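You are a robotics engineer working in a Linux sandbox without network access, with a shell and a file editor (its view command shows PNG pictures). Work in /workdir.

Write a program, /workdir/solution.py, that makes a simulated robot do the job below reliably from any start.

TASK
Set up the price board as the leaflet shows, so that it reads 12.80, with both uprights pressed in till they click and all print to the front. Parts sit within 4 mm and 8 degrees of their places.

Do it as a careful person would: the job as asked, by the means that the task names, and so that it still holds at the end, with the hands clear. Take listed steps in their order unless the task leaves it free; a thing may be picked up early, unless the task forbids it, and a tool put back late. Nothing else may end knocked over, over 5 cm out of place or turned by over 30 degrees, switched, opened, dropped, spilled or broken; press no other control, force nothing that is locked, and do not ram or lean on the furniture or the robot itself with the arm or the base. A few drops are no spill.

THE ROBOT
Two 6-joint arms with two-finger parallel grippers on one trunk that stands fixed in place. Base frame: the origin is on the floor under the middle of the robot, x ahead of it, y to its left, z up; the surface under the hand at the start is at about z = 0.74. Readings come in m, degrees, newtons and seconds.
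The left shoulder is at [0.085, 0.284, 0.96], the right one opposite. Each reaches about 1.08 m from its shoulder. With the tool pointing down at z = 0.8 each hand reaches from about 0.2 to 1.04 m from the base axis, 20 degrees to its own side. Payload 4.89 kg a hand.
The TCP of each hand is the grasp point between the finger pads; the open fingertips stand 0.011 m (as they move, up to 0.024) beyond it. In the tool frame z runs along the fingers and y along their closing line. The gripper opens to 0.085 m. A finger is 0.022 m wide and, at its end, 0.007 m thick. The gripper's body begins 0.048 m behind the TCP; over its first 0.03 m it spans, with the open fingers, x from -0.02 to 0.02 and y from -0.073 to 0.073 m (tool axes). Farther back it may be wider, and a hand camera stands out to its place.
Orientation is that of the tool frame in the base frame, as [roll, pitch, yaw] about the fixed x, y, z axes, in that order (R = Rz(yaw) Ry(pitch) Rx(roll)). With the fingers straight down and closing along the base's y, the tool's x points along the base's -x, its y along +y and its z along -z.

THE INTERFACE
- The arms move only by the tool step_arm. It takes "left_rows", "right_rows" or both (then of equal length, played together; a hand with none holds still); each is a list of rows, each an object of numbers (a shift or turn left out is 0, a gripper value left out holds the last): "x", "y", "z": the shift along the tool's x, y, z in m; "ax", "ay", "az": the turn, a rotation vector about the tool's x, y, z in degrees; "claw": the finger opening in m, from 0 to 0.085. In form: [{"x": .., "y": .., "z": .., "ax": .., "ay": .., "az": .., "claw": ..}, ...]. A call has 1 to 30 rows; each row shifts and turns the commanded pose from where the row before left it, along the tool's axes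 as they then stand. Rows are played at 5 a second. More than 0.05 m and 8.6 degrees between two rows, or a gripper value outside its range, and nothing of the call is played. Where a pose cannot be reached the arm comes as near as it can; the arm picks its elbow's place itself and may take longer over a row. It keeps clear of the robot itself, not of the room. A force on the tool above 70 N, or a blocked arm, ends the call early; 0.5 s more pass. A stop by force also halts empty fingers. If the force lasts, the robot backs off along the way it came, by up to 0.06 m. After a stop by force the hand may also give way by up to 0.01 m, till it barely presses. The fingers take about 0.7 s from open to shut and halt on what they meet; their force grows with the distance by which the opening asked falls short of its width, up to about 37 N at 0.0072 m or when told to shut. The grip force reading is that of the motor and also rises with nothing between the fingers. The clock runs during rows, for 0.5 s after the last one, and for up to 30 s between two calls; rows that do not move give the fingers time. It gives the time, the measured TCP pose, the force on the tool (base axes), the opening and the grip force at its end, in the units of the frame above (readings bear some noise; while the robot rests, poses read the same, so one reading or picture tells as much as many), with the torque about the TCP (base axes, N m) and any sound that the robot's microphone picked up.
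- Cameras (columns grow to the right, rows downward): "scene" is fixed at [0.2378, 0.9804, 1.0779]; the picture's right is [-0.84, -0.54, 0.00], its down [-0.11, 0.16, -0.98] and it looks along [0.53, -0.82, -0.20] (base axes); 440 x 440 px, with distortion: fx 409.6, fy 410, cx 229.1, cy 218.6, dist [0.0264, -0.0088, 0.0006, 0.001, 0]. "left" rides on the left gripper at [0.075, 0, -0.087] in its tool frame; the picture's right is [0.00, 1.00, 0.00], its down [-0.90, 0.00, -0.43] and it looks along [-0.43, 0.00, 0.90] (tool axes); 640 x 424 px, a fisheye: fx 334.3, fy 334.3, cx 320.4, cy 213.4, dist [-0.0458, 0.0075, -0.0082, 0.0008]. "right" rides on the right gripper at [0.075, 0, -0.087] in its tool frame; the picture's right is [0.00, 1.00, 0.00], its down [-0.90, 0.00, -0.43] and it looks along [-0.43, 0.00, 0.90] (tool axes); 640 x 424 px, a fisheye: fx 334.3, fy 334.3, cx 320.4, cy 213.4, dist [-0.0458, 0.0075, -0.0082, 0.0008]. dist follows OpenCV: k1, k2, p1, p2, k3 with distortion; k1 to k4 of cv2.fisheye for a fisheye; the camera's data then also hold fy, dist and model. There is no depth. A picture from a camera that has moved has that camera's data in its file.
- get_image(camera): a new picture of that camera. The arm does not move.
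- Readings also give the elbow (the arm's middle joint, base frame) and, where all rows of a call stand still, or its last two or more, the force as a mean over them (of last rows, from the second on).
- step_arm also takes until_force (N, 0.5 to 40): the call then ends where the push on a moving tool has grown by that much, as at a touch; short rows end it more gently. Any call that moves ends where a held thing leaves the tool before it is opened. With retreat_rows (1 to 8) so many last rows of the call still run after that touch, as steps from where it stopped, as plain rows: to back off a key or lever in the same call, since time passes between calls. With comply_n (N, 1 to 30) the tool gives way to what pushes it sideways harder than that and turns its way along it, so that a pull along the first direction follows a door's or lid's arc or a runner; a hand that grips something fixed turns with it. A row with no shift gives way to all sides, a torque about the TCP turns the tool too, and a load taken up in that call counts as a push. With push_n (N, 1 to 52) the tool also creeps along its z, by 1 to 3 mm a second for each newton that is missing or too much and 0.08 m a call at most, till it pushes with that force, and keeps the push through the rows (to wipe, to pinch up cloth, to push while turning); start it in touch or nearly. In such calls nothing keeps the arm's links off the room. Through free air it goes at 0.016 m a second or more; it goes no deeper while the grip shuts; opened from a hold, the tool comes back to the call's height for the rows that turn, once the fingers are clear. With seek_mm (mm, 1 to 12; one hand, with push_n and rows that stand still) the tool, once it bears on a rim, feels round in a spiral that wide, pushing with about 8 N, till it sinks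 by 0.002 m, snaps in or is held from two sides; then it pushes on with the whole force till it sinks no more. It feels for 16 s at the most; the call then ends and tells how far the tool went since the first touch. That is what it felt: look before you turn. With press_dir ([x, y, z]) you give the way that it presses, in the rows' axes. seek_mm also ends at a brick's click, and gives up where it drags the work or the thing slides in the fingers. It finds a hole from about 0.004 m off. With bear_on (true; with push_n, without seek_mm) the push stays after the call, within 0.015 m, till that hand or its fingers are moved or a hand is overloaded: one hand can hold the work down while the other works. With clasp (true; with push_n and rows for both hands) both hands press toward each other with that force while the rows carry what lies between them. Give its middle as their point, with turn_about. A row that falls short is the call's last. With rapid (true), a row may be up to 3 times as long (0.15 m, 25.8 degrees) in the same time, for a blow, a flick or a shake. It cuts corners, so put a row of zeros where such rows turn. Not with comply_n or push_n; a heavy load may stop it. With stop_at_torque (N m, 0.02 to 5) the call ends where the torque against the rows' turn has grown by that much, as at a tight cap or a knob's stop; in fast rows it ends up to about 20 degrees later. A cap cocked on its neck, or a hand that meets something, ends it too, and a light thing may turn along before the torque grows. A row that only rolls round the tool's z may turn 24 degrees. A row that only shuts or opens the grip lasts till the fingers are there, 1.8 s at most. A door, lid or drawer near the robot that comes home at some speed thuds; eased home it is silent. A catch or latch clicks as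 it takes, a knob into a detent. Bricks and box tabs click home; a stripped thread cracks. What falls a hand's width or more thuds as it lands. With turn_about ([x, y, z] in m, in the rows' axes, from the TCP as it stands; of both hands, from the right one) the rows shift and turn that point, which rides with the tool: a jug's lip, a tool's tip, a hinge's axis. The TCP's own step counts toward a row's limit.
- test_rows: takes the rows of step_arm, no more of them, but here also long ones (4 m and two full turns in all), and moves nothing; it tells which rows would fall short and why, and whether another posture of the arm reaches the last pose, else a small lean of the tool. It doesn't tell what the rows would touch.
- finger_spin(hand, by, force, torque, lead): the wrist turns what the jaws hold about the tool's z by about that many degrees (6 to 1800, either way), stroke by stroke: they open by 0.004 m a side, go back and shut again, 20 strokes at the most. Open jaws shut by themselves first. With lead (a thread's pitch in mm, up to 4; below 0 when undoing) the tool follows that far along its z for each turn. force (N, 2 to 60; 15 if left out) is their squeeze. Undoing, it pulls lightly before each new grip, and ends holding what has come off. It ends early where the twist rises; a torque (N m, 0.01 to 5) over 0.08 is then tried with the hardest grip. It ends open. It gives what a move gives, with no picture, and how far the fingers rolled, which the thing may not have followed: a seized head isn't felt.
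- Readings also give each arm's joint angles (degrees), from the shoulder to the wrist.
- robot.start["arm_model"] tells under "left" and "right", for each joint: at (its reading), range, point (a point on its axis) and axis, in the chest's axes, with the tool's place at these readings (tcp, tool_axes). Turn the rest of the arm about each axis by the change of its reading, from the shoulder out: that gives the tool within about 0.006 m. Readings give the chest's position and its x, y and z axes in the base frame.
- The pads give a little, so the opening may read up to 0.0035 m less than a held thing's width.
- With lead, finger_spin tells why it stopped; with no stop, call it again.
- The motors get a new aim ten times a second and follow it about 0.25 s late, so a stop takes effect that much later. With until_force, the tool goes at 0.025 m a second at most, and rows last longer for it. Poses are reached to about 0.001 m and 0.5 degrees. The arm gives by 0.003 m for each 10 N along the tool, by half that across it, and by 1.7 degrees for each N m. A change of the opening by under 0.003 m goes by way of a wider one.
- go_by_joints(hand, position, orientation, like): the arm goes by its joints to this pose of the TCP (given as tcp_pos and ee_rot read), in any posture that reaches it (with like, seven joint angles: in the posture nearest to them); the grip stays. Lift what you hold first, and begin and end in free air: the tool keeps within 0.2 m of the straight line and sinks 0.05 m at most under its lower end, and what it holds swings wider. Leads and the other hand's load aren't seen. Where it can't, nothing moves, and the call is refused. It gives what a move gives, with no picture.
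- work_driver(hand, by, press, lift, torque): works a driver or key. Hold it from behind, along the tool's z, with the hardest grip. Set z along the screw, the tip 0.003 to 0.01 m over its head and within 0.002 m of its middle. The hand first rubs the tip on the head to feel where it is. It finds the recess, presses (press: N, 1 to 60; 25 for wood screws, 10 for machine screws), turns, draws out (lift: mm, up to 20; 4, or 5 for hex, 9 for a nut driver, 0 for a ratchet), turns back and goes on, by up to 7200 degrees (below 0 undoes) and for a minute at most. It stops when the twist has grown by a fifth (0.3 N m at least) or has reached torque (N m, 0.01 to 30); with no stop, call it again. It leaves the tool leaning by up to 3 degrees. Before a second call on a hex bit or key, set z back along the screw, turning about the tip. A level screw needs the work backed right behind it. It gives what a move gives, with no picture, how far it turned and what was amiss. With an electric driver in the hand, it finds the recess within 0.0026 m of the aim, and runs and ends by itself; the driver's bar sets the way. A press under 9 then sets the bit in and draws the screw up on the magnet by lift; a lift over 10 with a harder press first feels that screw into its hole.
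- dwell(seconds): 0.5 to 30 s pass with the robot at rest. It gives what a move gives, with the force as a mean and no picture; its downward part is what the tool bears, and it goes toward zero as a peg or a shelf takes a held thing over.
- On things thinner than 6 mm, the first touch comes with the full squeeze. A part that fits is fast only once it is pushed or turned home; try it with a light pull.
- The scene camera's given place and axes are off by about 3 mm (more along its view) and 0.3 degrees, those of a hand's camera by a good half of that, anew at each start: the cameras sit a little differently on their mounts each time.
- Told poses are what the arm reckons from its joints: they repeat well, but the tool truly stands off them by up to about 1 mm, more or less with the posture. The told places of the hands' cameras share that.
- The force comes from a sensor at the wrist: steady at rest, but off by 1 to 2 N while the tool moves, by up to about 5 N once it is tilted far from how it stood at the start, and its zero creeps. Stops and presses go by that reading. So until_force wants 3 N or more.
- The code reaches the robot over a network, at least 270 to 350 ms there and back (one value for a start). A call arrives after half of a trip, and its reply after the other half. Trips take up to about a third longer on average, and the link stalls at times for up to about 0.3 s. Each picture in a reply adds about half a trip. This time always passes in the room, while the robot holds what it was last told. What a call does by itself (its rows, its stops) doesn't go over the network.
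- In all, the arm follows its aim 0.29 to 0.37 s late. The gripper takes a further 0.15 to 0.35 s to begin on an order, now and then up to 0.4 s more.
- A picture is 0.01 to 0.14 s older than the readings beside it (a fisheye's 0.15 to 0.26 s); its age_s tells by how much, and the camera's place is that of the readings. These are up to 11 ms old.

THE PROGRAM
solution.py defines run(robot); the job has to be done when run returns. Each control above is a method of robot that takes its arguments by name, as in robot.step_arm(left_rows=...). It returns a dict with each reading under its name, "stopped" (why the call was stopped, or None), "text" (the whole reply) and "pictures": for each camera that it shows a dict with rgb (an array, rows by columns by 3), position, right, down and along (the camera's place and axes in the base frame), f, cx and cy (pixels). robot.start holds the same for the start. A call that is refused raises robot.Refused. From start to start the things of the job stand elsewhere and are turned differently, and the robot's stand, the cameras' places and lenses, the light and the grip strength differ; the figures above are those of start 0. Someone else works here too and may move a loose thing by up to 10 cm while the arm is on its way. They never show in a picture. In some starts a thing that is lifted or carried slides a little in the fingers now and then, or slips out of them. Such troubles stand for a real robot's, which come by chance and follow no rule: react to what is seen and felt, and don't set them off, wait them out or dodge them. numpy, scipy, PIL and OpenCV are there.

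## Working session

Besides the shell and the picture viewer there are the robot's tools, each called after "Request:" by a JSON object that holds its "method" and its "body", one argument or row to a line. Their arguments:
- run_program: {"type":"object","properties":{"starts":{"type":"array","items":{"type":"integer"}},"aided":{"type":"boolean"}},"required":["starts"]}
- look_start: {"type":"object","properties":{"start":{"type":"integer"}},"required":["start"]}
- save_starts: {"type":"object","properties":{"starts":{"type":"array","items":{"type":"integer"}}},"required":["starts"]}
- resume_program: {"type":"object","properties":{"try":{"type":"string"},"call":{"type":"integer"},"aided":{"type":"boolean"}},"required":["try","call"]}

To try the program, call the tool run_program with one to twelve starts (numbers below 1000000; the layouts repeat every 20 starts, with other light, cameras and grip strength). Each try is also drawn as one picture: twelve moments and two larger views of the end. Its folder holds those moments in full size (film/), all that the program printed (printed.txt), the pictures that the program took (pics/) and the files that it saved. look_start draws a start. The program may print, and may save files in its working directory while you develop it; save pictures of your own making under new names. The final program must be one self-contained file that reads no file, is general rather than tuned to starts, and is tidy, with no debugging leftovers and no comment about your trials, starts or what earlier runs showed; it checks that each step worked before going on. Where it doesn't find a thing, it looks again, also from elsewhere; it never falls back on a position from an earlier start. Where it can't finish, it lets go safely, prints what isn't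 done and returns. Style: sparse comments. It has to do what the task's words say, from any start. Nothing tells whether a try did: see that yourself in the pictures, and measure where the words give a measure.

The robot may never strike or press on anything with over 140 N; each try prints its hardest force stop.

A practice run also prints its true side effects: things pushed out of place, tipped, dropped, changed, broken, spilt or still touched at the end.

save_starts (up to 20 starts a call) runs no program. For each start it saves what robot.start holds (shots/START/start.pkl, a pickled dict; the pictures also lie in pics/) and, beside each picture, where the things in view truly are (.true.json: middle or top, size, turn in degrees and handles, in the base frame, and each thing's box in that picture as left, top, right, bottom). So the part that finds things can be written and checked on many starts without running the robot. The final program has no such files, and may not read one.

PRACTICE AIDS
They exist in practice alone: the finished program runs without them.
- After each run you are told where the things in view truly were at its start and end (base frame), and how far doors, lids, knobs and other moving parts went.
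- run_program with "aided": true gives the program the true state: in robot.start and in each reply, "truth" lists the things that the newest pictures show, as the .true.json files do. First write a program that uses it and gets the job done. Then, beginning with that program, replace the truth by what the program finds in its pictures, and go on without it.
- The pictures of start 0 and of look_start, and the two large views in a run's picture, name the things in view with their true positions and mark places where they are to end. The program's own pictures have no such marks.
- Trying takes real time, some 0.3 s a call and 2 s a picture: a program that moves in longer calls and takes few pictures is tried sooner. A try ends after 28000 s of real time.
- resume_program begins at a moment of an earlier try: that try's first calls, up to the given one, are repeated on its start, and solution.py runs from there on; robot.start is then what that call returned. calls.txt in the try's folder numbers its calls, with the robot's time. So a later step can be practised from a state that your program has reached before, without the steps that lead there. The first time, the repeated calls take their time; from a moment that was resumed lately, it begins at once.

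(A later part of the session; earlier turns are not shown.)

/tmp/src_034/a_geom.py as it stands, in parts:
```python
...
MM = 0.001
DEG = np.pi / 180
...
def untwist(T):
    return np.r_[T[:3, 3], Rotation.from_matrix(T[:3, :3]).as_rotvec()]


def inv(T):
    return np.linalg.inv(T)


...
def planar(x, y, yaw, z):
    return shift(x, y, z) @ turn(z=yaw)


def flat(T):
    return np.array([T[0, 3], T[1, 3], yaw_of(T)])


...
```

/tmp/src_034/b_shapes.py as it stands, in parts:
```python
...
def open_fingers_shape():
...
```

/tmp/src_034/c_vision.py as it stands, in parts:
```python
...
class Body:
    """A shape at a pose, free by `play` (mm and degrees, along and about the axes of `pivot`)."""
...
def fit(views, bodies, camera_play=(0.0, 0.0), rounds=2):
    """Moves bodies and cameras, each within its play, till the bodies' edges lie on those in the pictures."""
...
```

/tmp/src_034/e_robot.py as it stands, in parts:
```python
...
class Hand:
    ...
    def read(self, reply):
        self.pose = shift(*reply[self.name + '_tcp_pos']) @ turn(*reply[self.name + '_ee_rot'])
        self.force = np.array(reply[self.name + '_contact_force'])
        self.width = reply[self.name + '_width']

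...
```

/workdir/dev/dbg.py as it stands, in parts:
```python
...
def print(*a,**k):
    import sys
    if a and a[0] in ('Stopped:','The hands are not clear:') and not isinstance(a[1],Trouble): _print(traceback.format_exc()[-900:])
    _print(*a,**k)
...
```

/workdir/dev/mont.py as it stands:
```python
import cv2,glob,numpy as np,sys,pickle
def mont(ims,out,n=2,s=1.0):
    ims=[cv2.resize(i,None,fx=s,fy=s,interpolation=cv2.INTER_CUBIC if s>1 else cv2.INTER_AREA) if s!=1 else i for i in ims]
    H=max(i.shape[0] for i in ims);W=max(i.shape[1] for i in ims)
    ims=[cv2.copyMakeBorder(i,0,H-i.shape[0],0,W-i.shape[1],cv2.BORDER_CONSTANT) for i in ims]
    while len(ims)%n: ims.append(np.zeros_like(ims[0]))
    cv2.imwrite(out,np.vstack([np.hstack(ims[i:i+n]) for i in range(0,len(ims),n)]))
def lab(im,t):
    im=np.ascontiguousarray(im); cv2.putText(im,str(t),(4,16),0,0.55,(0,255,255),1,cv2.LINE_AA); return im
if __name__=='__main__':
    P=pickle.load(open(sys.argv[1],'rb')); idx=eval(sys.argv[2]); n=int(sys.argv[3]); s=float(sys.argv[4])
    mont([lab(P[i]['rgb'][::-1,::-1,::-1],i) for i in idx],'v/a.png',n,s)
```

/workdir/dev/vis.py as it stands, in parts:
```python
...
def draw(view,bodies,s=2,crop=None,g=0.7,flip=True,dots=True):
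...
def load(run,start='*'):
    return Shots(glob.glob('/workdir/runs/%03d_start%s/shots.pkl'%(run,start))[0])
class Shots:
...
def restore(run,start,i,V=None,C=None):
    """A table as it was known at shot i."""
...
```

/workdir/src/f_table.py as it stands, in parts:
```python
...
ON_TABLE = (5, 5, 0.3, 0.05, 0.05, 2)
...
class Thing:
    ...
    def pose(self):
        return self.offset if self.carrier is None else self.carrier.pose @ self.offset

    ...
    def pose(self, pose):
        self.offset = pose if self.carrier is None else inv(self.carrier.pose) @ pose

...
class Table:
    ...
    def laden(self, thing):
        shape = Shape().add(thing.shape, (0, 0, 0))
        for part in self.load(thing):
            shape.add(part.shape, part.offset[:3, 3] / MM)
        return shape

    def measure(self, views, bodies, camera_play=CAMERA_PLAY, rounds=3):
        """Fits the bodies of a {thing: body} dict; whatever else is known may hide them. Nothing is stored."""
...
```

Request:
{"method": "run_program", "body": {
  "starts": [227,208,209,211,212,215,219,205]
}}

```text
start 227: the program ran to its end; ended at 2266 s after 823 calls; force stops 0; side effects: sign star on the floor; picture: runs/037_start227/film.png
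truly, at the start (base frame, m): price board base middle [0.698, 0.023, 0.764], turned 8.0 degrees; figure one tile middle [0.65, 0.219, 0.783], turned -89.0 degrees; figure two tile middle [0.739, 0.286, 0.783], turned -89.0 degrees; figure eight tile middle [0.648, 0.351, 0.783], turned -89.0 degrees; figure zero tile middle [0.738, 0.352, 0.783], turned -89.0 degrees; unit tile middle [0.83, 0.221, 0.783], turned -89.0 degrees; name panel middle [0.816, -0.327, 0.785], turned -88.0 degrees; offer panel middle [0.741, -0.33, 0.768], turned -88.0 degrees; top rail middle [0.702, -0.133, 0.751], turned 10.0 degrees; star flash middle [0.828, 0.287, 0.795], turned -89.0 degrees; grooved upright middle [0.891, -0.274, 0.85], turned -88.0 degrees; grooved upright middle [0.895, -0.374, 0.85], turned -88.0 degrees; figure seven tile middle [0.649, 0.285, 0.783], turned -89.0 degrees; figure four tile middle [0.74, 0.22, 0.783], turned -89.0 degrees; frame rack middle [0.786, -0.328, 0.757], turned -88.0 degrees; figure rack middle [0.759, 0.286, 0.752], turned -89.0 degrees
truly, at the end (base frame, m): price board base middle [0.69, 0.004, 0.764], turned -88.0 degrees; figure one tile middle [0.647, 0.101, 0.789], turned -88.0 degrees; figure two tile middle [0.65, 0.055, 0.789], turned -88.0 degrees; figure eight tile middle [0.65, -0.001, 0.789], turned -89.0 degrees; figure zero tile middle [0.65, -0.047, 0.789], turned -88.0 degrees; unit tile middle [0.652, -0.095, 0.789], turned -88.0 degrees; name panel middle [0.725, 0.005, 0.861], turned -88.0 degrees; offer panel middle [0.725, 0.004, 0.918], turned -88.0 degrees; top rail middle [0.725, 0.005, 0.951], turned 92.0 degrees; star flash middle [0.347, 0.165, 0.001], turned 128.0 degrees; grooved upright middle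 [0.728, -0.107, 0.856], turned -89.0 degrees; grooved upright middle [0.722, 0.117, 0.856], turned -88.0 degrees; figure seven tile middle [0.657, 0.284, 0.783], turned -89.0 degrees; figure four tile middle [0.748, 0.22, 0.783], turned -89.0 degrees
tar fell and was not found again
2234 TROUBLE the star is not fitted: the star fell and was not found again
2234 FAILED star
2257 final un 0.64/3.0 ti 0.79/0.9 ti 0.67/0.3 ti 0.67/2.5 ti 0.82/0.7 na 0.96/1.3 of 1.00/2.1 st 0.00/274.4
Not in place: unit tile, star
2266 cpu 610

start 208: the program ran to its end; ended at 1308 s after 622 calls; force stops 0; side effects: none; picture: runs/037_start208/film.png
truly, at the start (base frame, m): price board base middle [0.802, 0.097, 0.764], turned -82.0 degrees; figure one tile middle [0.684, 0.337, 0.783], turned -98.0 degrees; figure two tile middle [0.782, 0.39, 0.783], turned -98.0 degrees; figure eight tile middle [0.702, 0.467, 0.783], turned -98.0 degrees; figure zero tile middle [0.791, 0.455, 0.783], turned -98.0 degrees; unit tile middle [0.862, 0.313, 0.783], turned -98.0 degrees; name panel middle [0.83, -0.225, 0.785], turned -90.0 degrees; offer panel middle [0.755, -0.225, 0.768], turned -90.0 degrees; top rail middle [0.692, -0.225, 0.759], turned -90.0 degrees; star flash middle [0.871, 0.378, 0.795], turned -98.0 degrees; grooved upright middle [0.907, -0.175, 0.85], turned -90.0 degrees; grooved upright middle [0.907, -0.275, 0.85], turned -90.0 degrees; figure seven tile middle [0.693, 0.402, 0.783], turned -98.0 degrees; figure four tile middle [0.773, 0.325, 0.783], turned -98.0 degrees; figure rack middle [0.802, 0.387, 0.752], turned -98.0 degrees; frame rack middle [0.8, -0.225, 0.757], turned -90.0 degrees
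truly, at the end (base frame, m): price board base middle [0.75, 0.098, 0.764], turned -89.0 degrees; figure one tile middle [0.684, 0.337, 0.783], turned -98.0 degrees; figure two tile middle [0.782, 0.39, 0.783], turned -98.0 degrees; figure eight tile middle [0.64, 0.085, 0.76], turned 2.0 degrees; figure zero tile middle [0.71, 0.047, 0.789], turned -89.0 degrees; unit tile middle [0.712, -0.001, 0.789], turned -89.0 degrees; name panel middle [0.83, -0.225, 0.785], turned -90.0 degrees; offer panel middle [0.755, -0.225, 0.768], turned -90.0 degrees; top rail middle [0.692, -0.225, 0.759], turned -90.0 degrees; star flash middle [0.871, 0.378, 0.795], turned -98.0 degrees; grooved upright middle [0.907, -0.175, 0.85], turned -90.0 degrees; grooved upright middle [0.907, -0.275, 0.85], turned -90.0 degrees; figure seven tile middle [0.693, 0.402, 0.783], turned -98.0 degrees
y for the right hand
1283 TROUBLE no clear way for the right hand
1307 TROUBLE no clear way for the right hand
The hands are not clear: no clear way for the right hand
Not in place: tile 8, tile 2, tile 1, upright, upright, name panel, offer panel, top rail, star
1307 cpu 270

start 209: the program ran to its end; ended at 113 s after 65 calls; force stops 0; side effects: none; picture: runs/037_start209/film.png
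truly, at the start (base frame, m): price board base middle [0.739, 0.023, 0.764], turned 150.0 degrees; figure one tile middle [0.605, 0.261, 0.783], turned -89.0 degrees; figure two tile middle [0.694, 0.329, 0.783], turned -89.0 degrees; figure eight tile middle [0.603, 0.393, 0.783], turned -89.0 degrees; figure zero tile middle [0.693, 0.395, 0.783], turned -89.0 degrees; unit tile middle [0.785, 0.265, 0.783], turned -89.0 degrees; name panel middle [0.764, -0.269, 0.785], turned -89.0 degrees; offer panel middle [0.689, -0.27, 0.768], turned -89.0 degrees; top rail middle [0.626, -0.271, 0.759], turned -89.0 degrees; star flash middle [0.784, 0.331, 0.795], turned -89.0 degrees; grooved upright middle [0.84, -0.218, 0.85], turned -89.0 degrees; grooved upright middle [0.841, -0.318, 0.85], turned -89.0 degrees; figure seven tile middle [0.604, 0.327, 0.783], turned -89.0 degrees; figure four tile middle [0.695, 0.263, 0.783], turned -89.0 degrees; figure rack middle [0.714, 0.33, 0.752], turned -89.0 degrees; frame rack middle [0.734, -0.269, 0.757], turned -89.0 degrees
truly, at the end (base frame, m): price board base middle [0.739, 0.023, 0.764], turned 150.0 degrees; figure one tile middle [0.605, 0.261, 0.783], turned -89.0 degrees; figure two tile middle [0.694, 0.329, 0.783], turned -89.0 degrees; figure eight tile middle [0.603, 0.393, 0.783], turned -89.0 degrees; figure zero tile middle [0.693, 0.395, 0.783], turned -89.0 degrees; unit tile middle [0.785, 0.265, 0.783], turned -89.0 degrees; name panel middle [0.764, -0.269, 0.785], turned -89.0 degrees; offer panel middle [0.689, -0.27, 0.768], turned -89.0 degrees; top rail middle [0.626, -0.271, 0.759], turned -89.0 degrees; star flash middle [0.784, 0.331, 0.795], turned -89.0 degrees; grooved upright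 middle [0.84, -0.218, 0.85], turned -89.0 degrees; grooved upright middle [0.841, -0.318, 0.85], turned -89.0 degrees; figure seven tile middle [0.604, 0.327, 0.783], turned -89.0 degrees; figure four tile middle [0.695, 0.263, 0.783], turned -89.0 degrees; figure rack middle [0.714, 0.33, 0.752], turned -89.0 degrees; frame rack middle [0.734, -0.269, 0.757], turned -89.0 degrees
 0
 100   LOCATE base moved 0
 100 base [737.6  20.6 149.8]
 104   CONFIRM base False 1 #32 0.50/57 moved 0
 107   LOCATE base moved 0
 107 TROUBLE the base could not be turned to the front
Stopped: the base could not be turned to the front
Not in place: all parts
 113 cpu 18

start 211: the program ran to its end; ended at 1543 s after 633 calls; force stops 0; side effects: none; picture: runs/037_start211/film.png
truly, at the start (base frame, m): price board base middle [0.674, -0.015, 0.764], turned -40.0 degrees; figure one tile middle [0.572, 0.225, 0.783], turned -92.0 degrees; figure two tile middle [0.664, 0.287, 0.783], turned -92.0 degrees; figure eight tile middle [0.577, 0.357, 0.783], turned -92.0 degrees; figure zero tile middle [0.667, 0.353, 0.783], turned -92.0 degrees; unit tile middle [0.752, 0.218, 0.783], turned -92.0 degrees; name panel middle [0.765, -0.341, 0.785], turned -82.0 degrees; offer panel middle [0.691, -0.352, 0.768], turned -82.0 degrees; top rail middle [0.528, -0.421, 0.751], turned -94.0 degrees; star flash middle [0.754, 0.284, 0.795], turned -92.0 degrees; grooved upright middle [0.834, -0.28, 0.85], turned -82.0 degrees; grooved upright middle [0.848, -0.379, 0.85], turned -82.0 degrees; figure seven tile middle [0.574, 0.291, 0.783], turned -92.0 degrees; figure four tile middle [0.662, 0.221, 0.783], turned -92.0 degrees; figure rack middle [0.684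, 0.286, 0.752], turned -92.0 degrees; frame rack middle [0.735, -0.345, 0.757], turned -82.0 degrees
truly, at the end (base frame, m): price board base middle [0.675, -0.014, 0.764], turned -88.0 degrees; figure one tile middle [0.632, 0.082, 0.789], turned -89.0 degrees; figure two tile middle [0.634, 0.036, 0.789], turned -89.0 degrees; figure eight tile middle [0.636, -0.02, 0.789], turned -88.0 degrees; figure zero tile middle [0.637, -0.066, 0.789], turned -89.0 degrees; unit tile middle [0.639, -0.113, 0.789], turned -89.0 degrees; name panel middle [0.71, -0.012, 0.861], turned -88.0 degrees; offer panel middle [0.71, -0.013, 0.918], turned -88.0 degrees; top rail middle [0.71, -0.013, 0.951], turned 92.0 degrees; star flash middle [0.71, -0.013, 0.99], turned -87.0 degrees; grooved upright middle [0.714, -0.125, 0.856], turned -88.0 degrees; grooved upright middle [0.707, 0.099, 0.856], turned -89.0 degrees; figure seven tile middle [0.575, 0.291, 0.783], turned -92.0 degrees; figure four tile middle [0.662, 0.221, 0.783], turned -92.0 degrees; figure rack middle [0.685, 0.286, 0.752], turned -92.0 degrees; frame rack middle [0.735, -0.345, 0.757], turned -82.0 degrees

1515   bring -5 True [-0.4 0.1 1.7 0.1 0.6 -0.1]
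1520   sight #229 ba 0.90/220 st 0.69/20 L0.92  at [-1.2 -1.1 1.3 0.1 -0.4 0.5]
1535 final un 0.79/1.0 ti 0.82/0.7 ti 0.67/0.8 ti 0.79/0.3 ti 0.79/0.6 na 1.00/1.6 of 1.00/2.2 st 0.75/2.4
The price board is set up.
1543 cpu 316

start 212: the program ran to its end; ended at 2067 s after 719 calls; force stops 0; side effects: none; picture: runs/037_start212/film.png
truly, at the start (base frame, m): price board base middle [0.659, -0.029, 0.764], turned 151.0 degrees; figure one tile middle [0.53, 0.234, 0.783], turned -93.0 degrees; figure two tile middle [0.624, 0.295, 0.783], turned -93.0 degrees; figure eight tile middle [0.538, 0.366, 0.783], turned -93.0 degrees; figure zero tile middle [0.628, 0.36, 0.783], turned -93.0 degrees; unit tile middle [0.71, 0.223, 0.783], turned -93.0 degrees; name panel middle [0.705, -0.335, 0.785], turned -86.0 degrees; offer panel middle [0.63, -0.34, 0.768], turned -86.0 degrees; top rail middle [0.567, -0.344, 0.759], turned -86.0 degrees; star flash middle [0.713, 0.289, 0.795], turned -93.0 degrees; grooved upright middle [0.778, -0.28, 0.85], turned -86.0 degrees; grooved upright middle [0.785, -0.38, 0.85], turned -86.0 degrees; figure seven tile middle [0.534, 0.3, 0.783], turned -93.0 degrees; figure four tile middle [0.62, 0.229, 0.783], turned -93.0 degrees; frame rack middle [0.675, -0.337, 0.757], turned -86.0 degrees; figure rack middle [0.644, 0.293, 0.752], turned -93.0 degrees
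truly, at the end (base frame, m): price board base middle [0.659, -0.019, 0.764], turned -91.0 degrees; figure one tile middle [0.62, 0.079, 0.789], turned -90.0 degrees; figure two tile middle [0.62, 0.033, 0.789], turned -90.0 degrees; figure eight tile middle [0.62, -0.023, 0.789], turned -91.0 degrees; figure zero tile middle [0.619, -0.069, 0.789], turned -90.0 degrees; unit tile middle [0.62, -0.116, 0.789], turned -91.0 degrees; name panel middle [0.695, -0.02, 0.861], turned -91.0 degrees; offer panel middle [0.694, -0.02, 0.918], turned -91.0 degrees; top rail middle [0.694, -0.019, 0.951], turned -90.0 degrees; star flash middle [0.823, 0.035, 0.741], turned -88.0 degrees; grooved upright middle [0.693, -0.131, 0.856], turned -91.0 degrees; grooved upright middle [0.695, 0.093, 0.856], turned -90.0 degrees; figure seven tile middle [0.533, 0.3, 0.783], turned -93.0 degrees; figure four tile middle [0.623, 0.229, 0.783], turned -93.0 degrees; figure rack middle [0.643, 0.293, 0.752], turned -93.0 degrees; frame rack middle [0.675, -0.337, 0.757], turned -86.0 degrees
the star lies where it cannot be gripped
2013 TROUBLE the star is not fitted: the star lies where it cannot be gripped
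2013 FAILED star
2057 final un 0.75/1.2 ti 0.71/0.5 ti 0.63/0.4 ti 0.78/0.4 ti 0.71/0.8 na 0.98/0.9 of 1.00/1.3 st 0.00/272.1
Not in place: star
2066 cpu 663

start 215: the program ran to its end; ended at 2798 s after 979 calls; force stops 0; side effects: none; picture: runs/037_start215/film.png
truly, at the start (base frame, m): price board base middle [1.002, -0.106, 0.764], turned 164.0 degrees; figure one tile middle [0.68, 0.184, 0.783], turned -89.0 degrees; figure two tile middle [0.769, 0.252, 0.783], turned -89.0 degrees; figure eight tile middle [0.678, 0.316, 0.783], turned -89.0 degrees; figure zero tile middle [0.768, 0.318, 0.783], turned -89.0 degrees; unit tile middle [0.86, 0.188, 0.783], turned -89.0 degrees; name panel middle [0.826, -0.387, 0.785], turned -80.0 degrees; offer panel middle [0.752, -0.401, 0.768], turned -80.0 degrees; top rail middle [0.69, -0.412, 0.759], turned -80.0 degrees; star flash middle [0.858, 0.254, 0.795], turned -89.0 degrees; grooved upright middle [0.893, -0.325, 0.85], turned -80.0 degrees; grooved upright middle [0.911, -0.423, 0.85], turned -80.0 degrees; frame rack middle [0.797, -0.393, 0.757], turned -80.0 degrees; figure seven tile middle [0.679, 0.25, 0.783], turned -89.0 degrees; figure four tile middle [0.77, 0.186, 0.783], turned -89.0 degrees; figure rack middle [0.789, 0.252, 0.752], turned -89.0 degrees
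truly, at the end (base frame, m): price board base middle [0.772, -0.063, 0.764], turned -91.0 degrees; figure one tile middle [0.734, 0.036, 0.789], turned -91.0 degrees; figure two tile middle [0.735, -0.01, 0.789], turned -91.0 degrees; figure eight tile middle [0.732, -0.067, 0.789], turned -91.0 degrees; figure zero tile middle [0.731, -0.112, 0.789], turned -91.0 degrees; unit tile middle [0.731, -0.161, 0.789], turned -91.0 degrees; name panel middle [0.807, -0.064, 0.861], turned -91.0 degrees; offer panel middle [0.655, 0.104, 0.747], turned -169.0 degrees; top rail middle [0.807, -0.064, 0.951], turned 89.0 degrees; star flash middle [0.806, -0.064, 0.99], turned -90.0 degrees; grooved upright middle [0.805, -0.176, 0.856], turned -92.0 degrees; grooved upright middle [0.809, 0.048, 0.856], turned -91.0 degrees; figure seven tile middle [0.679, 0.25, 0.783], turned -89.0 degrees; figure four tile middle [0.77, 0.186, 0.783], turned -89.0 degrees
2768   bring -5 True [0.2 0.4 1.4 0.6 0.1 -0.3]
2774   sight #369 ba 0.87/246 st 0.65/17 L0.91  at [-1.0 -0.6 1.0 0.4 -0.6 -0.4]
2789 final un 0.93/0.6 ti 0.68/1.0 ti 0.70/0.5 ti 0.70/1.4 ti 0.86/1.5 na 0.83/1.3 of 0.00/334.4 st 0.69/1.3
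Not in place: offer panel
2798 cpu 733

start 219: the program ran to its end; ended at 2468 s after 806 calls; force stops 0; side effects: sign name on the floor; picture: runs/037_start219/film.png
truly, at the start (base frame, m): price board base middle [0.743, 0.063, 0.764], turned 2.0 degrees; figure one tile middle [0.635, 0.209, 0.783], turned -84.0 degrees; figure two tile middle [0.718, 0.283, 0.783], turned -84.0 degrees; figure eight tile middle [0.622, 0.34, 0.783], turned -84.0 degrees; figure zero tile middle [0.712, 0.349, 0.783], turned -84.0 degrees; unit tile middle [0.814, 0.226, 0.783], turned -84.0 degrees; name panel middle [0.794, -0.329, 0.785], turned -89.0 degrees; offer panel middle [0.719, -0.331, 0.768], turned -89.0 degrees; top rail middle [0.577, -0.276, 0.751], turned -93.0 degrees; star flash middle [0.807, 0.292, 0.795], turned -84.0 degrees; grooved upright middle [0.87, -0.277, 0.85], turned -89.0 degrees; grooved upright middle [0.872, -0.377, 0.85], turned -89.0 degrees; figure seven tile middle [0.629, 0.274, 0.783], turned -84.0 degrees; figure four tile middle [0.725, 0.217, 0.783], turned -84.0 degrees; figure rack middle [0.738, 0.285, 0.752], turned -84.0 degrees; frame rack middle [0.764, -0.33, 0.757], turned -89.0 degrees
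truly, at the end (base frame, m): price board base middle [0.704, -0.001, 0.764], turned -89.0 degrees; figure one tile middle [0.662, 0.096, 0.789], turned -89.0 degrees; figure two tile middle [0.663, 0.05, 0.789], turned -89.0 degrees; figure eight tile middle [0.665, -0.006, 0.789], turned -89.0 degrees; figure zero tile middle [0.666, -0.052, 0.789], turned -89.0 degrees; unit tile middle [0.884, -0.077, 0.742], turned 64.0 degrees; name panel middle [0.344, -0.153, 0.002], turned 146.0 degrees; offer panel middle [0.719, -0.331, 0.768], turned -89.0 degrees; top rail middle [0.577, -0.276, 0.751], turned -93.0 degrees; star flash middle [0.808, 0.292, 0.795], turned -84.0 degrees; grooved upright middle [0.741, -0.113, 0.856], turned -89.0 degrees; grooved upright middle [0.737, 0.111, 0.856], turned -89.0 degrees; figure seven tile middle [0.626, 0.275, 0.783], turned -84.0 degrees; figure four tile middle [0.725, 0.217, 0.783], turned -84.0 degrees; figure rack middle [0.738, 0.285, 0.752], turned -84.0 degrees
e gripped
2443 TROUBLE the name panel is not fitted: the name panel lies where it cannot be gripped
2443 FAILED name panel
Stopped: the name panel is not fitted: the name panel lies where it cannot be gripped
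Not in place: name panel, offer panel, top rail, star
2467 cpu 1000

start 205: the program ran to its end; ended at 1288 s after 466 calls; force stops 0; side effects: sign upright was dropped, not set down; sign upright was dropped, not set down; picture: runs/037_start205/film.png
truly, at the start (base frame, m): price board base middle [0.611, 0.126, 0.764], turned -177.0 degrees; figure one tile middle [0.526, 0.276, 0.783], turned -94.0 degrees; figure two tile middle [0.621, 0.335, 0.783], turned -94.0 degrees; figure eight tile middle [0.536, 0.407, 0.783], turned -94.0 degrees; figure zero tile middle [0.626, 0.401, 0.783], turned -94.0 degrees; unit tile middle [0.706, 0.262, 0.783], turned -94.0 degrees; name panel middle [0.682, -0.277, 0.785], turned -92.0 degrees; offer panel middle [0.607, -0.274, 0.768], turned -92.0 degrees; top rail middle [0.544, -0.271, 0.759], turned -92.0 degrees; star flash middle [0.71, 0.328, 0.795], turned -94.0 degrees; grooved upright middle [0.761, -0.23, 0.85], turned -92.0 degrees; grooved upright middle [0.757, -0.33, 0.85], turned -92.0 degrees; figure seven tile middle [0.531, 0.342, 0.783], turned -94.0 degrees; figure four tile middle [0.616, 0.269, 0.783], turned -94.0 degrees; figure rack middle [0.641, 0.333, 0.752], turned -94.0 degrees; frame rack middle [0.652, -0.275, 0.757], turned -92.0 degrees
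truly, at the end (base frame, m): price board base middle [0.659, 0.049, 0.764], turned -91.0 degrees; figure one tile middle [0.622, 0.148, 0.789], turned -91.0 degrees; figure two tile middle [0.621, 0.102, 0.789], turned -91.0 degrees; figure eight tile middle [0.619, 0.046, 0.789], turned -91.0 degrees; figure zero tile middle [0.618, 0.001, 0.789], turned -91.0 degrees; unit tile middle [0.617, -0.047, 0.789], turned -91.0 degrees; name panel middle [0.819, 0.158, 0.742], turned 84.0 degrees; offer panel middle [0.607, -0.274, 0.768], turned -92.0 degrees; top rail middle [0.544, -0.271, 0.759], turned -92.0 degrees; star flash middle [0.708, 0.329, 0.795], turned -94.0 degrees; grooved upright middle [0.691, -0.064, 0.856], turned -91.0 degrees; grooved upright middle [0.697, 0.16, 0.856], turned -92.0 degrees; figure seven tile middle [0.529, 0.341, 0.783], turned -94.0 degrees; figure four tile middle [0.614, 0.269, 0.783], turned -94.0 degrees; figure rack middle [0.638, 0.334, 0.752], turned -94.0 degrees; frame rack middle [0.652, -0.275, 0.757], turned -92.0 degrees
be gripped
1257 TROUBLE the name panel is not fitted: the name panel lies where it cannot be gripped
1257 FAILED name panel
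Stopped: the name panel is not fitted: the name panel lies where it cannot be gripped
Not in place: name panel, offer panel, top rail, star
1288 cpu 364
```

```bash
cd /workdir; ./lg.sh 037 209 | head -8; sed -n 125,156p src/g_base.py; for r in runs/037_*; do grep -h -E "CONFIRM" $r/printed.txt | sed 's/ \+/ /g' | cut -d' ' -f3- | awk '{printf "%s; ",$0}' | sed 's/CONFIRM //g; s/moved //g' | cut -c1-420; echo; done
```

```text
 6 base [738.7 22.7 149.8]
 16 CONFIRM base False 1 #6 0.44/50 moved 0
 19 LOCATE base moved 2
 19 base [737.5 20.6 149.8]
 23 CONFIRM base False 1 #8 0.52/59 moved 0
 26 LOCATE base moved 0
 26 base [737.6 20.8 149.8]
 29 CONFIRM base False 1 #10 0.50/56 moved 0
        now, goal = flat(base.pose), self.plan()[0]
        turning = abs(goal[2] - now[2]) > 1
        for share in (1, 0.6, 0.3):
            part = now + (goal - now) * share + (0, 0, np.sign(goal[2] - now[2]) * 8 * turning)
            choice = self.choose(list((self.fork_grips if turning else self.drag_grips)(part)), part)
            if choice:
                break
        else:
            raise Trouble('the base is out of reach')
        hand, grip, claw, path = choice
        table.park(rig.other(hand))
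        planned = base.pose
        table.travel(hand, shift(z=0.05) @ planned @ grip, claw)
        if not table.confirm(base, [rig.look(hand)]):
            table.locate(base, hand)
        off, twisted = apart(planned, base.pose)
        if off > 0.008 or twisted > 3 or apart(hand.aim, shift(z=0.05) @ planned @ grip)[0] > 0.01:
            return
        path = [T @ inv(planned) @ base.pose for T in path]
        rig.go(hand, shift(z=0.03) @ base.pose @ grip)
        if not rig.go(hand, base.pose @ grip, until_force=6):
            if not turning:
                rig.grip(hand, 0.0)
            rig.play({hand: [T @ grip for T in path[1:] + path[-1:] * 2]})
            if turning:
                rig.go(hand, hand.aim @ turn(z=5 * np.sign(goal[2] - now[2])))
            else:
                rig.grip(hand, claw)
            base.pose = planar(*flat(hand.pose @ inv(grip)), table.z) @ turn(z=-2 * np.sign(goal[2] - now[2]) * turning)
        rig.go(hand, shift(z=0.05) @ hand.aim)
        if not table.confirm(base, [rig.look(hand)]):
            table.locate(base, hand)


base False 1 #6 0.44/50 0; base False 1 #8 0.52/59 0; base False 1 #10 0.50/56 0; base False 1 #12 0.49/56 0; base False 1 #14 0.54/61 0; base False 1 #16 0.49/54 0; base False 1 #18 0.50/56 0; base False 1 #20 0.46/52 0; base False 1 #22 0.50/56 0; base False 1 #24 0.49/54 0; base False 1 #26 0.50/56 0; base False 1 #28 0.46/52 0; base False 1 #30 0.53/60 0; base False 1 #32 0.50/57 0; 

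frame rack True 1 #166 0.59/76 1; 


base False 1 #7 0.18/19 0; base False 1 #10 0.44/47 0; frame rack True 1 #172 0.61/92 1; frame rack True 4 #198 0.90/155 10; top rail True 4 #198 0.89/76 10; frame rack True 4 #206 0.88/148 9; top rail True 4 #206 0.96/81 8; star True 1 #324 0.65/15 0; 

frame rack False 1 #11 0.49/119 0; figure rack True 1 #204 0.56/117 2; 

top rail False 1 #10 0.08/5 0; base True 1 #16 0.67/149 7; figure rack True 1 #18 0.57/165 1; base True 4 #21 0.86/396 6; figure rack False 1 #25 0.51/131 0; figure rack False 1 #39 0.52/101 0; figure rack False 1 #53 0.48/84 0; figure rack False 1 #77 0.45/110 0; figure rack False 1 #91 0.37/80 0; figure rack False 1 #234 0.53/116 0; star False 1 #252 0.43/13 0; 
```

```bash
cd /workdir; export OMP_NUM_THREADS=1 OPENBLAS_NUM_THREADS=1; cat > /tmp/q.py <<'E'
exec(open('/workdir/dev/vis.py').read())
V=load(37,209); C=pickle.load(open('/workdir/runs/037_start209/cases.pkl','rb')); ims=[]
for k in (32,33):
    rig,t,_=restore(37,209,k,V,C); th=t.base
    b=Body(t.laden(th),th.pose,ON_TABLE); vs=t.measure([V[k]],{th:b}); print(k,b.match,b.seen,flat(b.pose)); ims.append(draw(vs[0],[b],1.5))
mont(ims,'/workdir/v/a.png',2,1)
E
python /tmp/q.py
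```

```text
32 0.504424778761062 57 [  0.73   0.02 149.38]
33 0.7935483870967742 123 [  0.74   0.02 149.81]
```

View /workdir/v/a.png

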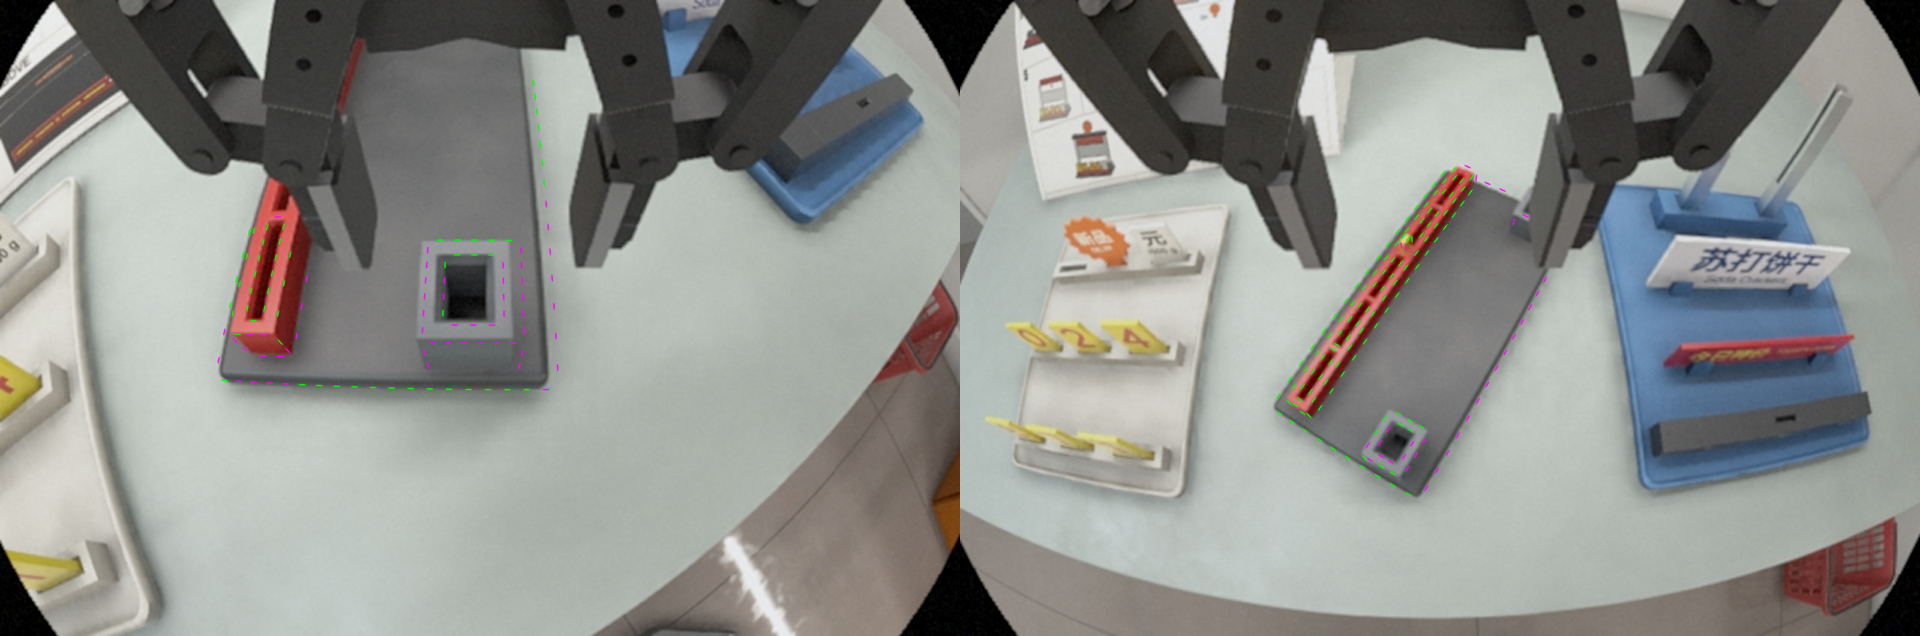

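```bash
cd /workdir; export OMP_NUM_THREADS=1 OPENBLAS_NUM_THREADS=1; sed -n '/^class Body/,$p' src/c_vision.py; sed -n '/def open_fingers_shape/,/^$/p' src/b_shapes.py; cat > /tmp/q.py <<'E'
exec(open('/workdir/dev/vis.py').read())
for f in sorted(glob.glob('/workdir/runs/03[67]_start*')):
    S=pickle.load(open(f+'/shots.pkl','rb'))
    print(f[-12:],*[(untwist([s for s in S if s['hand']==h][-1]['mend'])/np.repeat([MM,DEG],3)).round(2) for h in ('left','right')]); del S
E
python /tmp/q.py
```

```text
class Body:
    """A shape at a pose, free by `play` (mm and degrees, along and about the axes of `pivot`)."""

    def __init__(self, shape, pose, play=(0,) * 6, pivot=np.eye(4), reach=8):
        self.shape, self.pose, self.pivot, self.reach = shape, pose, pivot, reach
        self.play = np.array(play, float) * np.repeat([MM, DEG], 3)
        self.match = 0.0
        self.seen = 0

    def moved(self, v):
        return self.pose @ self.pivot @ twist(v) @ inv(self.pivot)


class Trace:
    """Short pieces of a body's edges in one view, with the picture's contrast across each piece."""
    STEP = 0.5

    def __init__(self, view, body, others, reach):
        self.view, self.body = view, body
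        shape = body.shape
        ends = apply(body.pose, shape.edges)
        pixels = np.linalg.norm(np.diff(view.project(ends), axis=1)[:, 0], axis=1)
        count = np.where(pixels > 6, np.clip(np.round(pixels / 12), 1, 30), 0).astype(int)
        self.edge = np.repeat(np.arange(len(ends)), count)
        index = np.arange(len(self.edge)) - np.repeat(np.cumsum(count) - count, count)
        trim = np.minimum(2.0 / np.maximum(pixels, 1), 0.3)[self.edge, None]
        along = trim + (1 - 2 * trim) * (index[:, None] + np.linspace(0.1, 0.9, 5)) / count[self.edge, None]
        a, b = shape.edges[self.edge, 0, None], shape.edges[self.edge, 1, None]
        local = a + (b - a) * along[..., None]
        world = apply(body.pose, local)
        ok = view.clear(world[:, ::2].reshape(-1, 3), others).reshape(-1, 3).all(1)
        self.edge, self.local = self.edge[ok], local[ok, 2]
        self.size = len(self.edge)
        if not self.size:
            return
        uv = view.project(world[ok])
        tangent = uv[:, -1] - uv[:, 0]
        self.normal = tangent[:, ::-1] * [-1, 1] / np.linalg.norm(tangent, axis=1, keepdims=True)
        self.uv = uv[:, 2]
        self.offsets = np.arange(-reach - 3, reach + 3.01, self.STEP)
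        across = self.offsets[:, None] * self.normal[:, None, None, :]
        profile = view.sample(uv[:, :, None, :] + across).mean(1)
        slope = gaussian_filter1d(profile, 0.7 / self.STEP, axis=1, order=1, mode='nearest') / self.STEP
        level = 25 + gaussian_filter1d(profile.mean(2), 12 / self.STEP, axis=1, mode='nearest')
        to_eye = apply(inv(body.pose), view.pose[:3, 3]) - self.local
        crease = (np.einsum('mfc,mc->mf', shape.faces[self.edge], to_eye) > 0).all(1)
        tint = shape.tints[self.edge] * ~crease[:, None]
        inward = view.project(apply(body.pose, self.local + 0.3 * MM * shape.inward[self.edge])) - self.uv
        signed = np.einsum('mtc,mc->mt', slope, tint) * np.sign((inward * self.normal).sum(1))[:, None]
        grey = slope.mean(2, keepdims=True)
        plain = np.linalg.norm(grey + 1.5 * (slope - grey), axis=2) / np.sqrt(3)
        self.contrast = np.where(tint.any(1)[:, None], np.maximum(signed, 0), plain) / level
        self.worth = self.contrast / (self.contrast + 0.04)
        self.expected = np.zeros(self.size)

    def score(self, moves):
        """Mean worth of the pieces for each row of pixel moves along their normals."""
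        i = np.clip(np.round((moves - self.offsets[0]) / self.STEP).astype(int), 0, len(self.offsets) - 1)
        return self.worth[np.arange(self.size), i].mean(-1)

    def align(self, reach, swing):
        """Best slide and turn of the whole outline in the picture."""
        steps = np.arange(-reach, reach + 0.01, 1.0)
        arm = self.uv - self.uv.mean(0)
        spin = arm[:, 0] * self.normal[:, 1] - arm[:, 1] * self.normal[:, 0]
        spin /= max(np.abs(spin).max(), 1.0)
        grid = np.array(list(itertools.product(steps, steps, np.arange(-swing, swing + 0.01, 1.0))))
        moves = grid @ np.c_[self.normal, spin].T
        self.expected = moves[np.argmax(self.score(moves) - 0.03 * (grid ** 2).sum(1) / max(reach, 1) ** 2)]

    def peaks(self, width):
        """The edge nearest to where each piece is expected, and its weight."""
        c = self.contrast
        top = np.zeros_like(c, bool)
        top[:, 1:-1] = (c[:, 1:-1] > c[:, :-2]) & (c[:, 1:-1] >= c[:, 2:])
        merit = top * self.worth * np.exp(-0.5 * ((self.offsets - self.expected[:, None]) / width) ** 2)
        i = np.clip(merit.argmax(1), 1, len(self.offsets) - 2)
        m = np.arange(self.size)
        left, mid, right = c[m, i - 1], c[m, i], c[m, i + 1]
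        fine = np.clip(0.5 * (right - left) / np.maximum(2 * mid - left - right, 1e-9), -0.5, 0.5)
        weight = np.where((merit[m, i] > 0.03) & (mid > 0.012), self.worth[m, i], 0.0)
        return self.offsets[i] + fine * self.STEP, weight


def fit(views, bodies, camera_play=(0.0, 0.0), rounds=2):
    """Moves bodies and cameras, each within its play, till the bodies' edges lie on those in the pictures."""
    items = list(bodies) + list(views)
    play = np.concatenate([b.play for b in bodies] + [np.repeat(np.multiply(camera_play, [MM, DEG]), 3)] * len(views))
    prior = np.diag(np.ones(len(play)))
    total = np.zeros(len(play))
    for lap in range(rounds):
        solids = [(b.pose, b.shape) for b in bodies]
        traces = [Trace(v, b, solids, 2 * b.reach if lap == 0 else 3)
                  for v in views for b in bodies if len(b.shape.edges)]
        traces = [t for t in traces if t.size >= 3]
        if not traces:
            break
        blocks = []
        for t in traces:
            if lap == 0:
                t.align(t.body.reach, t.body.reach // 2 if t.body.play[3:].max() > 0.5 * DEG else 0)
            J = np.zeros((t.size, len(play)))
            world = apply(t.body.pose, t.local)
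            for k, e in enumerate(np.eye(6) * 1e-5):
                J[:, 6 * items.index(t.body) + k] = \
                    ((t.view.project(apply(t.body.moved(e), t.local)) - t.uv) * t.normal).sum(1)
                J[:, 6 * items.index(t.view) + k] = \
                    ((t.view.project(world, t.view.pose @ twist(e)) - t.uv) * t.normal).sum(1)
            blocks.append(J * play / 1e-5)
        J = np.vstack(blocks)
        for width in (2.0, 1.5, 1.0, 0.8) if lap == 0 else (1.2, 0.9, 0.7):
            found, weight = map(np.concatenate, zip(*[t.peaks(width) for t in traces]))
            miss = found - np.concatenate([t.expected for t in traces])
            for _ in range(3):
                w = weight / (1 + (miss / (0.6 * width)) ** 2) / 0.7 ** 2
                normal = J.T @ (J * w[:, None]) + prior
                x = np.linalg.solve(normal, J.T @ (w * found) - total)
                miss = found - J @ x
            for t, block in zip(traces, blocks):
                t.expected = block @ x
        total += x
        good = np.split((np.abs(miss) < 1.0) & (weight > 0.3), np.cumsum([t.size for t in traces])[:-1])
        for b in bodies:
            own = np.concatenate([g for t, g in zip(traces, good) if t.body is b] + [np.zeros(0, bool)])
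            b.seen, b.match = int(own.sum()), own.sum() / max(len(own), 1)
        for item, v in zip(items, (x * play).reshape(-1, 6)):
            item.pose = item.moved(v) if isinstance(item, Body) else item.pose @ twist(v)
def open_fingers_shape():
    s = Shape()
    for k in (-1, 1):
        s.edge((10.6, k * 44.45, -26.6), (10.6, k * 44.45, 10.1), (0, k, 0), LIGHTER)
        s.edge((10.6, k * 49.7, -26.6), (10.6, k * 49.7, -2), (0, -k, 0), LIGHTER)
        s.edge((10.6, k * 44.45, -26.6), (10.6, k * 49.7, -26.6), (0, 0, 1), LIGHTER)
        s.edge((10.6, k * 42.6, 10.1), (10.6, k * 49.7, 10.1), (0, 0, -1), DARKER)
        s.edge((10.6, k * 42.6, 10.1), (-10.6, k * 42.6, 10.1), (0, 0, -1), DARKER)
        s.edge((-10.6, k * 42.6, 10.1), (-10.6, k * 42.6, -26.6), (0, k, 0), DARKER)
    return s

036_start222 [-1.68 -0.35 -2.38 -0.06 -0.01  0.01] [-0.71  1.49  0.7  -0.04 -0.03 -0.01]
036_start223 [-1.72 -0.69  3.03  0.02 -0.06  0.02] [ 0.8  -0.15 -2.19 -0.02  0.   -0.03]
036_start226 [ 0.09 -0.31  0.44 -0.02  0.16  0.18] [ 1.05 -0.18 -1.28 -0.05  0.11 -0.02]
036_start227 [-1.38  1.42  0.32 -0.03 -0.03  0.04] [ 0.42  1.96  0.19 -0.08  0.09  0.  ]
036_start228 [-0.15 -0.11  0.3  -0.04  0.07 -0.02] [ 1.21  1.15 -2.   -0.03  0.05 -0.06]
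036_start229 [-0.15  1.58  1.34 -0.06  0.1   0.16] [ 1.86  0.33 -1.02 -0.02  0.04 -0.04]
036_start231 [ 2.85  1.94  1.89 -0.05  0.07 -0.05] [ 0.3  -1.58  2.84  0.05  0.06  0.02]
036_start232 [ 1.74 -0.64  1.01 -0.04  0.1   0.03] [ 0.75 -0.75  1.79  0.02  0.04  0.03]
036_start235 [ 1.91  0.82 -1.56 -0.06  0.09 -0.08] [ 0.79 -0.36  0.24  0.01  0.08  0.06]
036_start239 [-0.34 -0.35 -1.81 -0.02  0.08  0.12] [ 0.06  0.94 -2.19 -0.03 -0.01 -0.06]
037_start205 [ 0.52  2.01  3.79 -0.04  0.08  0.02] [ 0.93  0.27 -0.48 -0.03  0.07 -0.03]
037_start208 [-0.04 -1.5  -2.61 -0.02  0.    0.04] [ 0.21 -0.76  1.61  0.01  0.11  0.15]
037_start209 [-1.92 -1.39 -0.34  0.02  0.01  0.06] [-0.79 -0.83  0.24 -0.03  0.01 -0.03]
037_start211 [ 0.72  0.72 -2.12 -0.03  0.04 -0.08] [-0.09  0.91  0.04 -0.06 -0.02 -0.1 ]
037_start212 [ 0.23  0.89 -0.25 -0.05  0.08  0.05] [-2.11  0.7  -0.43 -0.08  0.    0.09]
037_start215 [-1.12  1.32 -3.68 -0.08 -0.02  0.  ] [-0.13 -0.64 -0.1   0.01 -0.01 -0.04]
037_start219 [ 1.46  0.56  1.23  0.02  0.05 -0.07] [-1.28 -3.96 -1.38  0.09 -0.01  0.02]
037_start227 [-1.38  1.52  0.32 -0.04 -0.03  0.04] [ 0.44  1.98  0.03 -0.08  0.09 -0.  ]
```

```bash
cd /workdir; export OMP_NUM_THREADS=1 OPENBLAS_NUM_THREADS=1; cat > /tmp/q.py <<'E'
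exec(open('/workdir/dev/vis.py').read())
V=load(37,209); C=pickle.load(open('/workdir/runs/037_start209/cases.pkl','rb')); ims=[]
for k in (0,2,4,6,7,32,33):
    rig,t,_=restore(37,209,32,V,C); th=t.base; v=V[k]; p0=v.pose
    b=Body(t.laden(th),planar(0.739,0.023,150,0.74),(3,3,5,.1,.1,1),reach=8); vs=t.measure([v],{th:b},rounds=5)
    f=Body(open_fingers_shape(),v.tool,reach=12); v2=V[k]; v2.screens=[]; fit([v2],[f],(2,.25),3)
    print(k,v.s['hand'],'%.4f'%v.width,'%.2f/%d'%(b.match,b.seen),(b.pose[:3,3]/MM).round(1),'mend',(untwist(v.s['mend'])/np.repeat([MM,DEG],3)).round(1),'fingers %.2f'%f.match,(untwist(inv(p0)@v2.pose)/np.repeat([MM,DEG],3)).round(1),v.focal)
    if k in (0,2,4) : ims.append(draw(V[k].__class__ and (lambda w:(setattr(w,'screens',[]),w)[1])(V[k]),[Body(open_fingers_shape(),v.tool)],2,crop=[100,230,540,424]))
mont(ims,'/workdir/v/a.png',2,1)
E
python /tmp/q.py
```

```text
0 left 0.0852 0.87/103 [739.2  21.5 735.1] mend [-2.3 -1.4 -0.3  0.   0.   0.1] fingers 0.80 [-0.1  1.4 -3.1 -0.1  0.1 -0. ] [334.3 334.3]
2 left 0.0852 0.86/79 [740.5  20.3 734.5] mend [-2.1 -1.6 -0.3  0.   0.   0.1] fingers 0.95 [ 0.   2.  -4.9 -0.1  0.1  0.1] [334.3 334.3]
4 left 0.0852 0.91/87 [740.1  21.4 735.8] mend [-1.9 -1.4 -0.3  0.   0.   0.1] fingers 0.77 [-0.1  0.9 -2.4 -0.1  0.   0. ] [334.3 334.3]
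6 left 0.0544 0.75/80 [739.5  22.8 734.8] mend [-1.9 -1.4 -0.3  0.   0.   0.1] fingers 0.16 [-0.7  3.3  0.8 -0.1 -0.   0. ] [334.3 334.3]
7 left 0.0544 0.96/145 [739.   22.2 734.3] mend [-1.9 -1.4 -0.3  0.   0.   0.1] fingers 0.17 [-1.   0.3  0.3 -0.  -0.  -0. ] [334.3 334.3]
32 left 0.0544 0.78/84 [739.6  22.9 734.5] mend [-1.9 -1.4 -0.3  0.   0.   0.1] fingers 0.15 [-0.2 -0.4 -0.2  0.  -0.  -0. ] [334.3 334.3]
33 left 0.0544 0.96/145 [739.1  22.2 734.6] mend [-1.9 -1.4 -0.3  0.   0.   0.1] fingers 0.24 [-1.3  1.   0.5 -0.   0.   0.1] [334.3 334.3]
```

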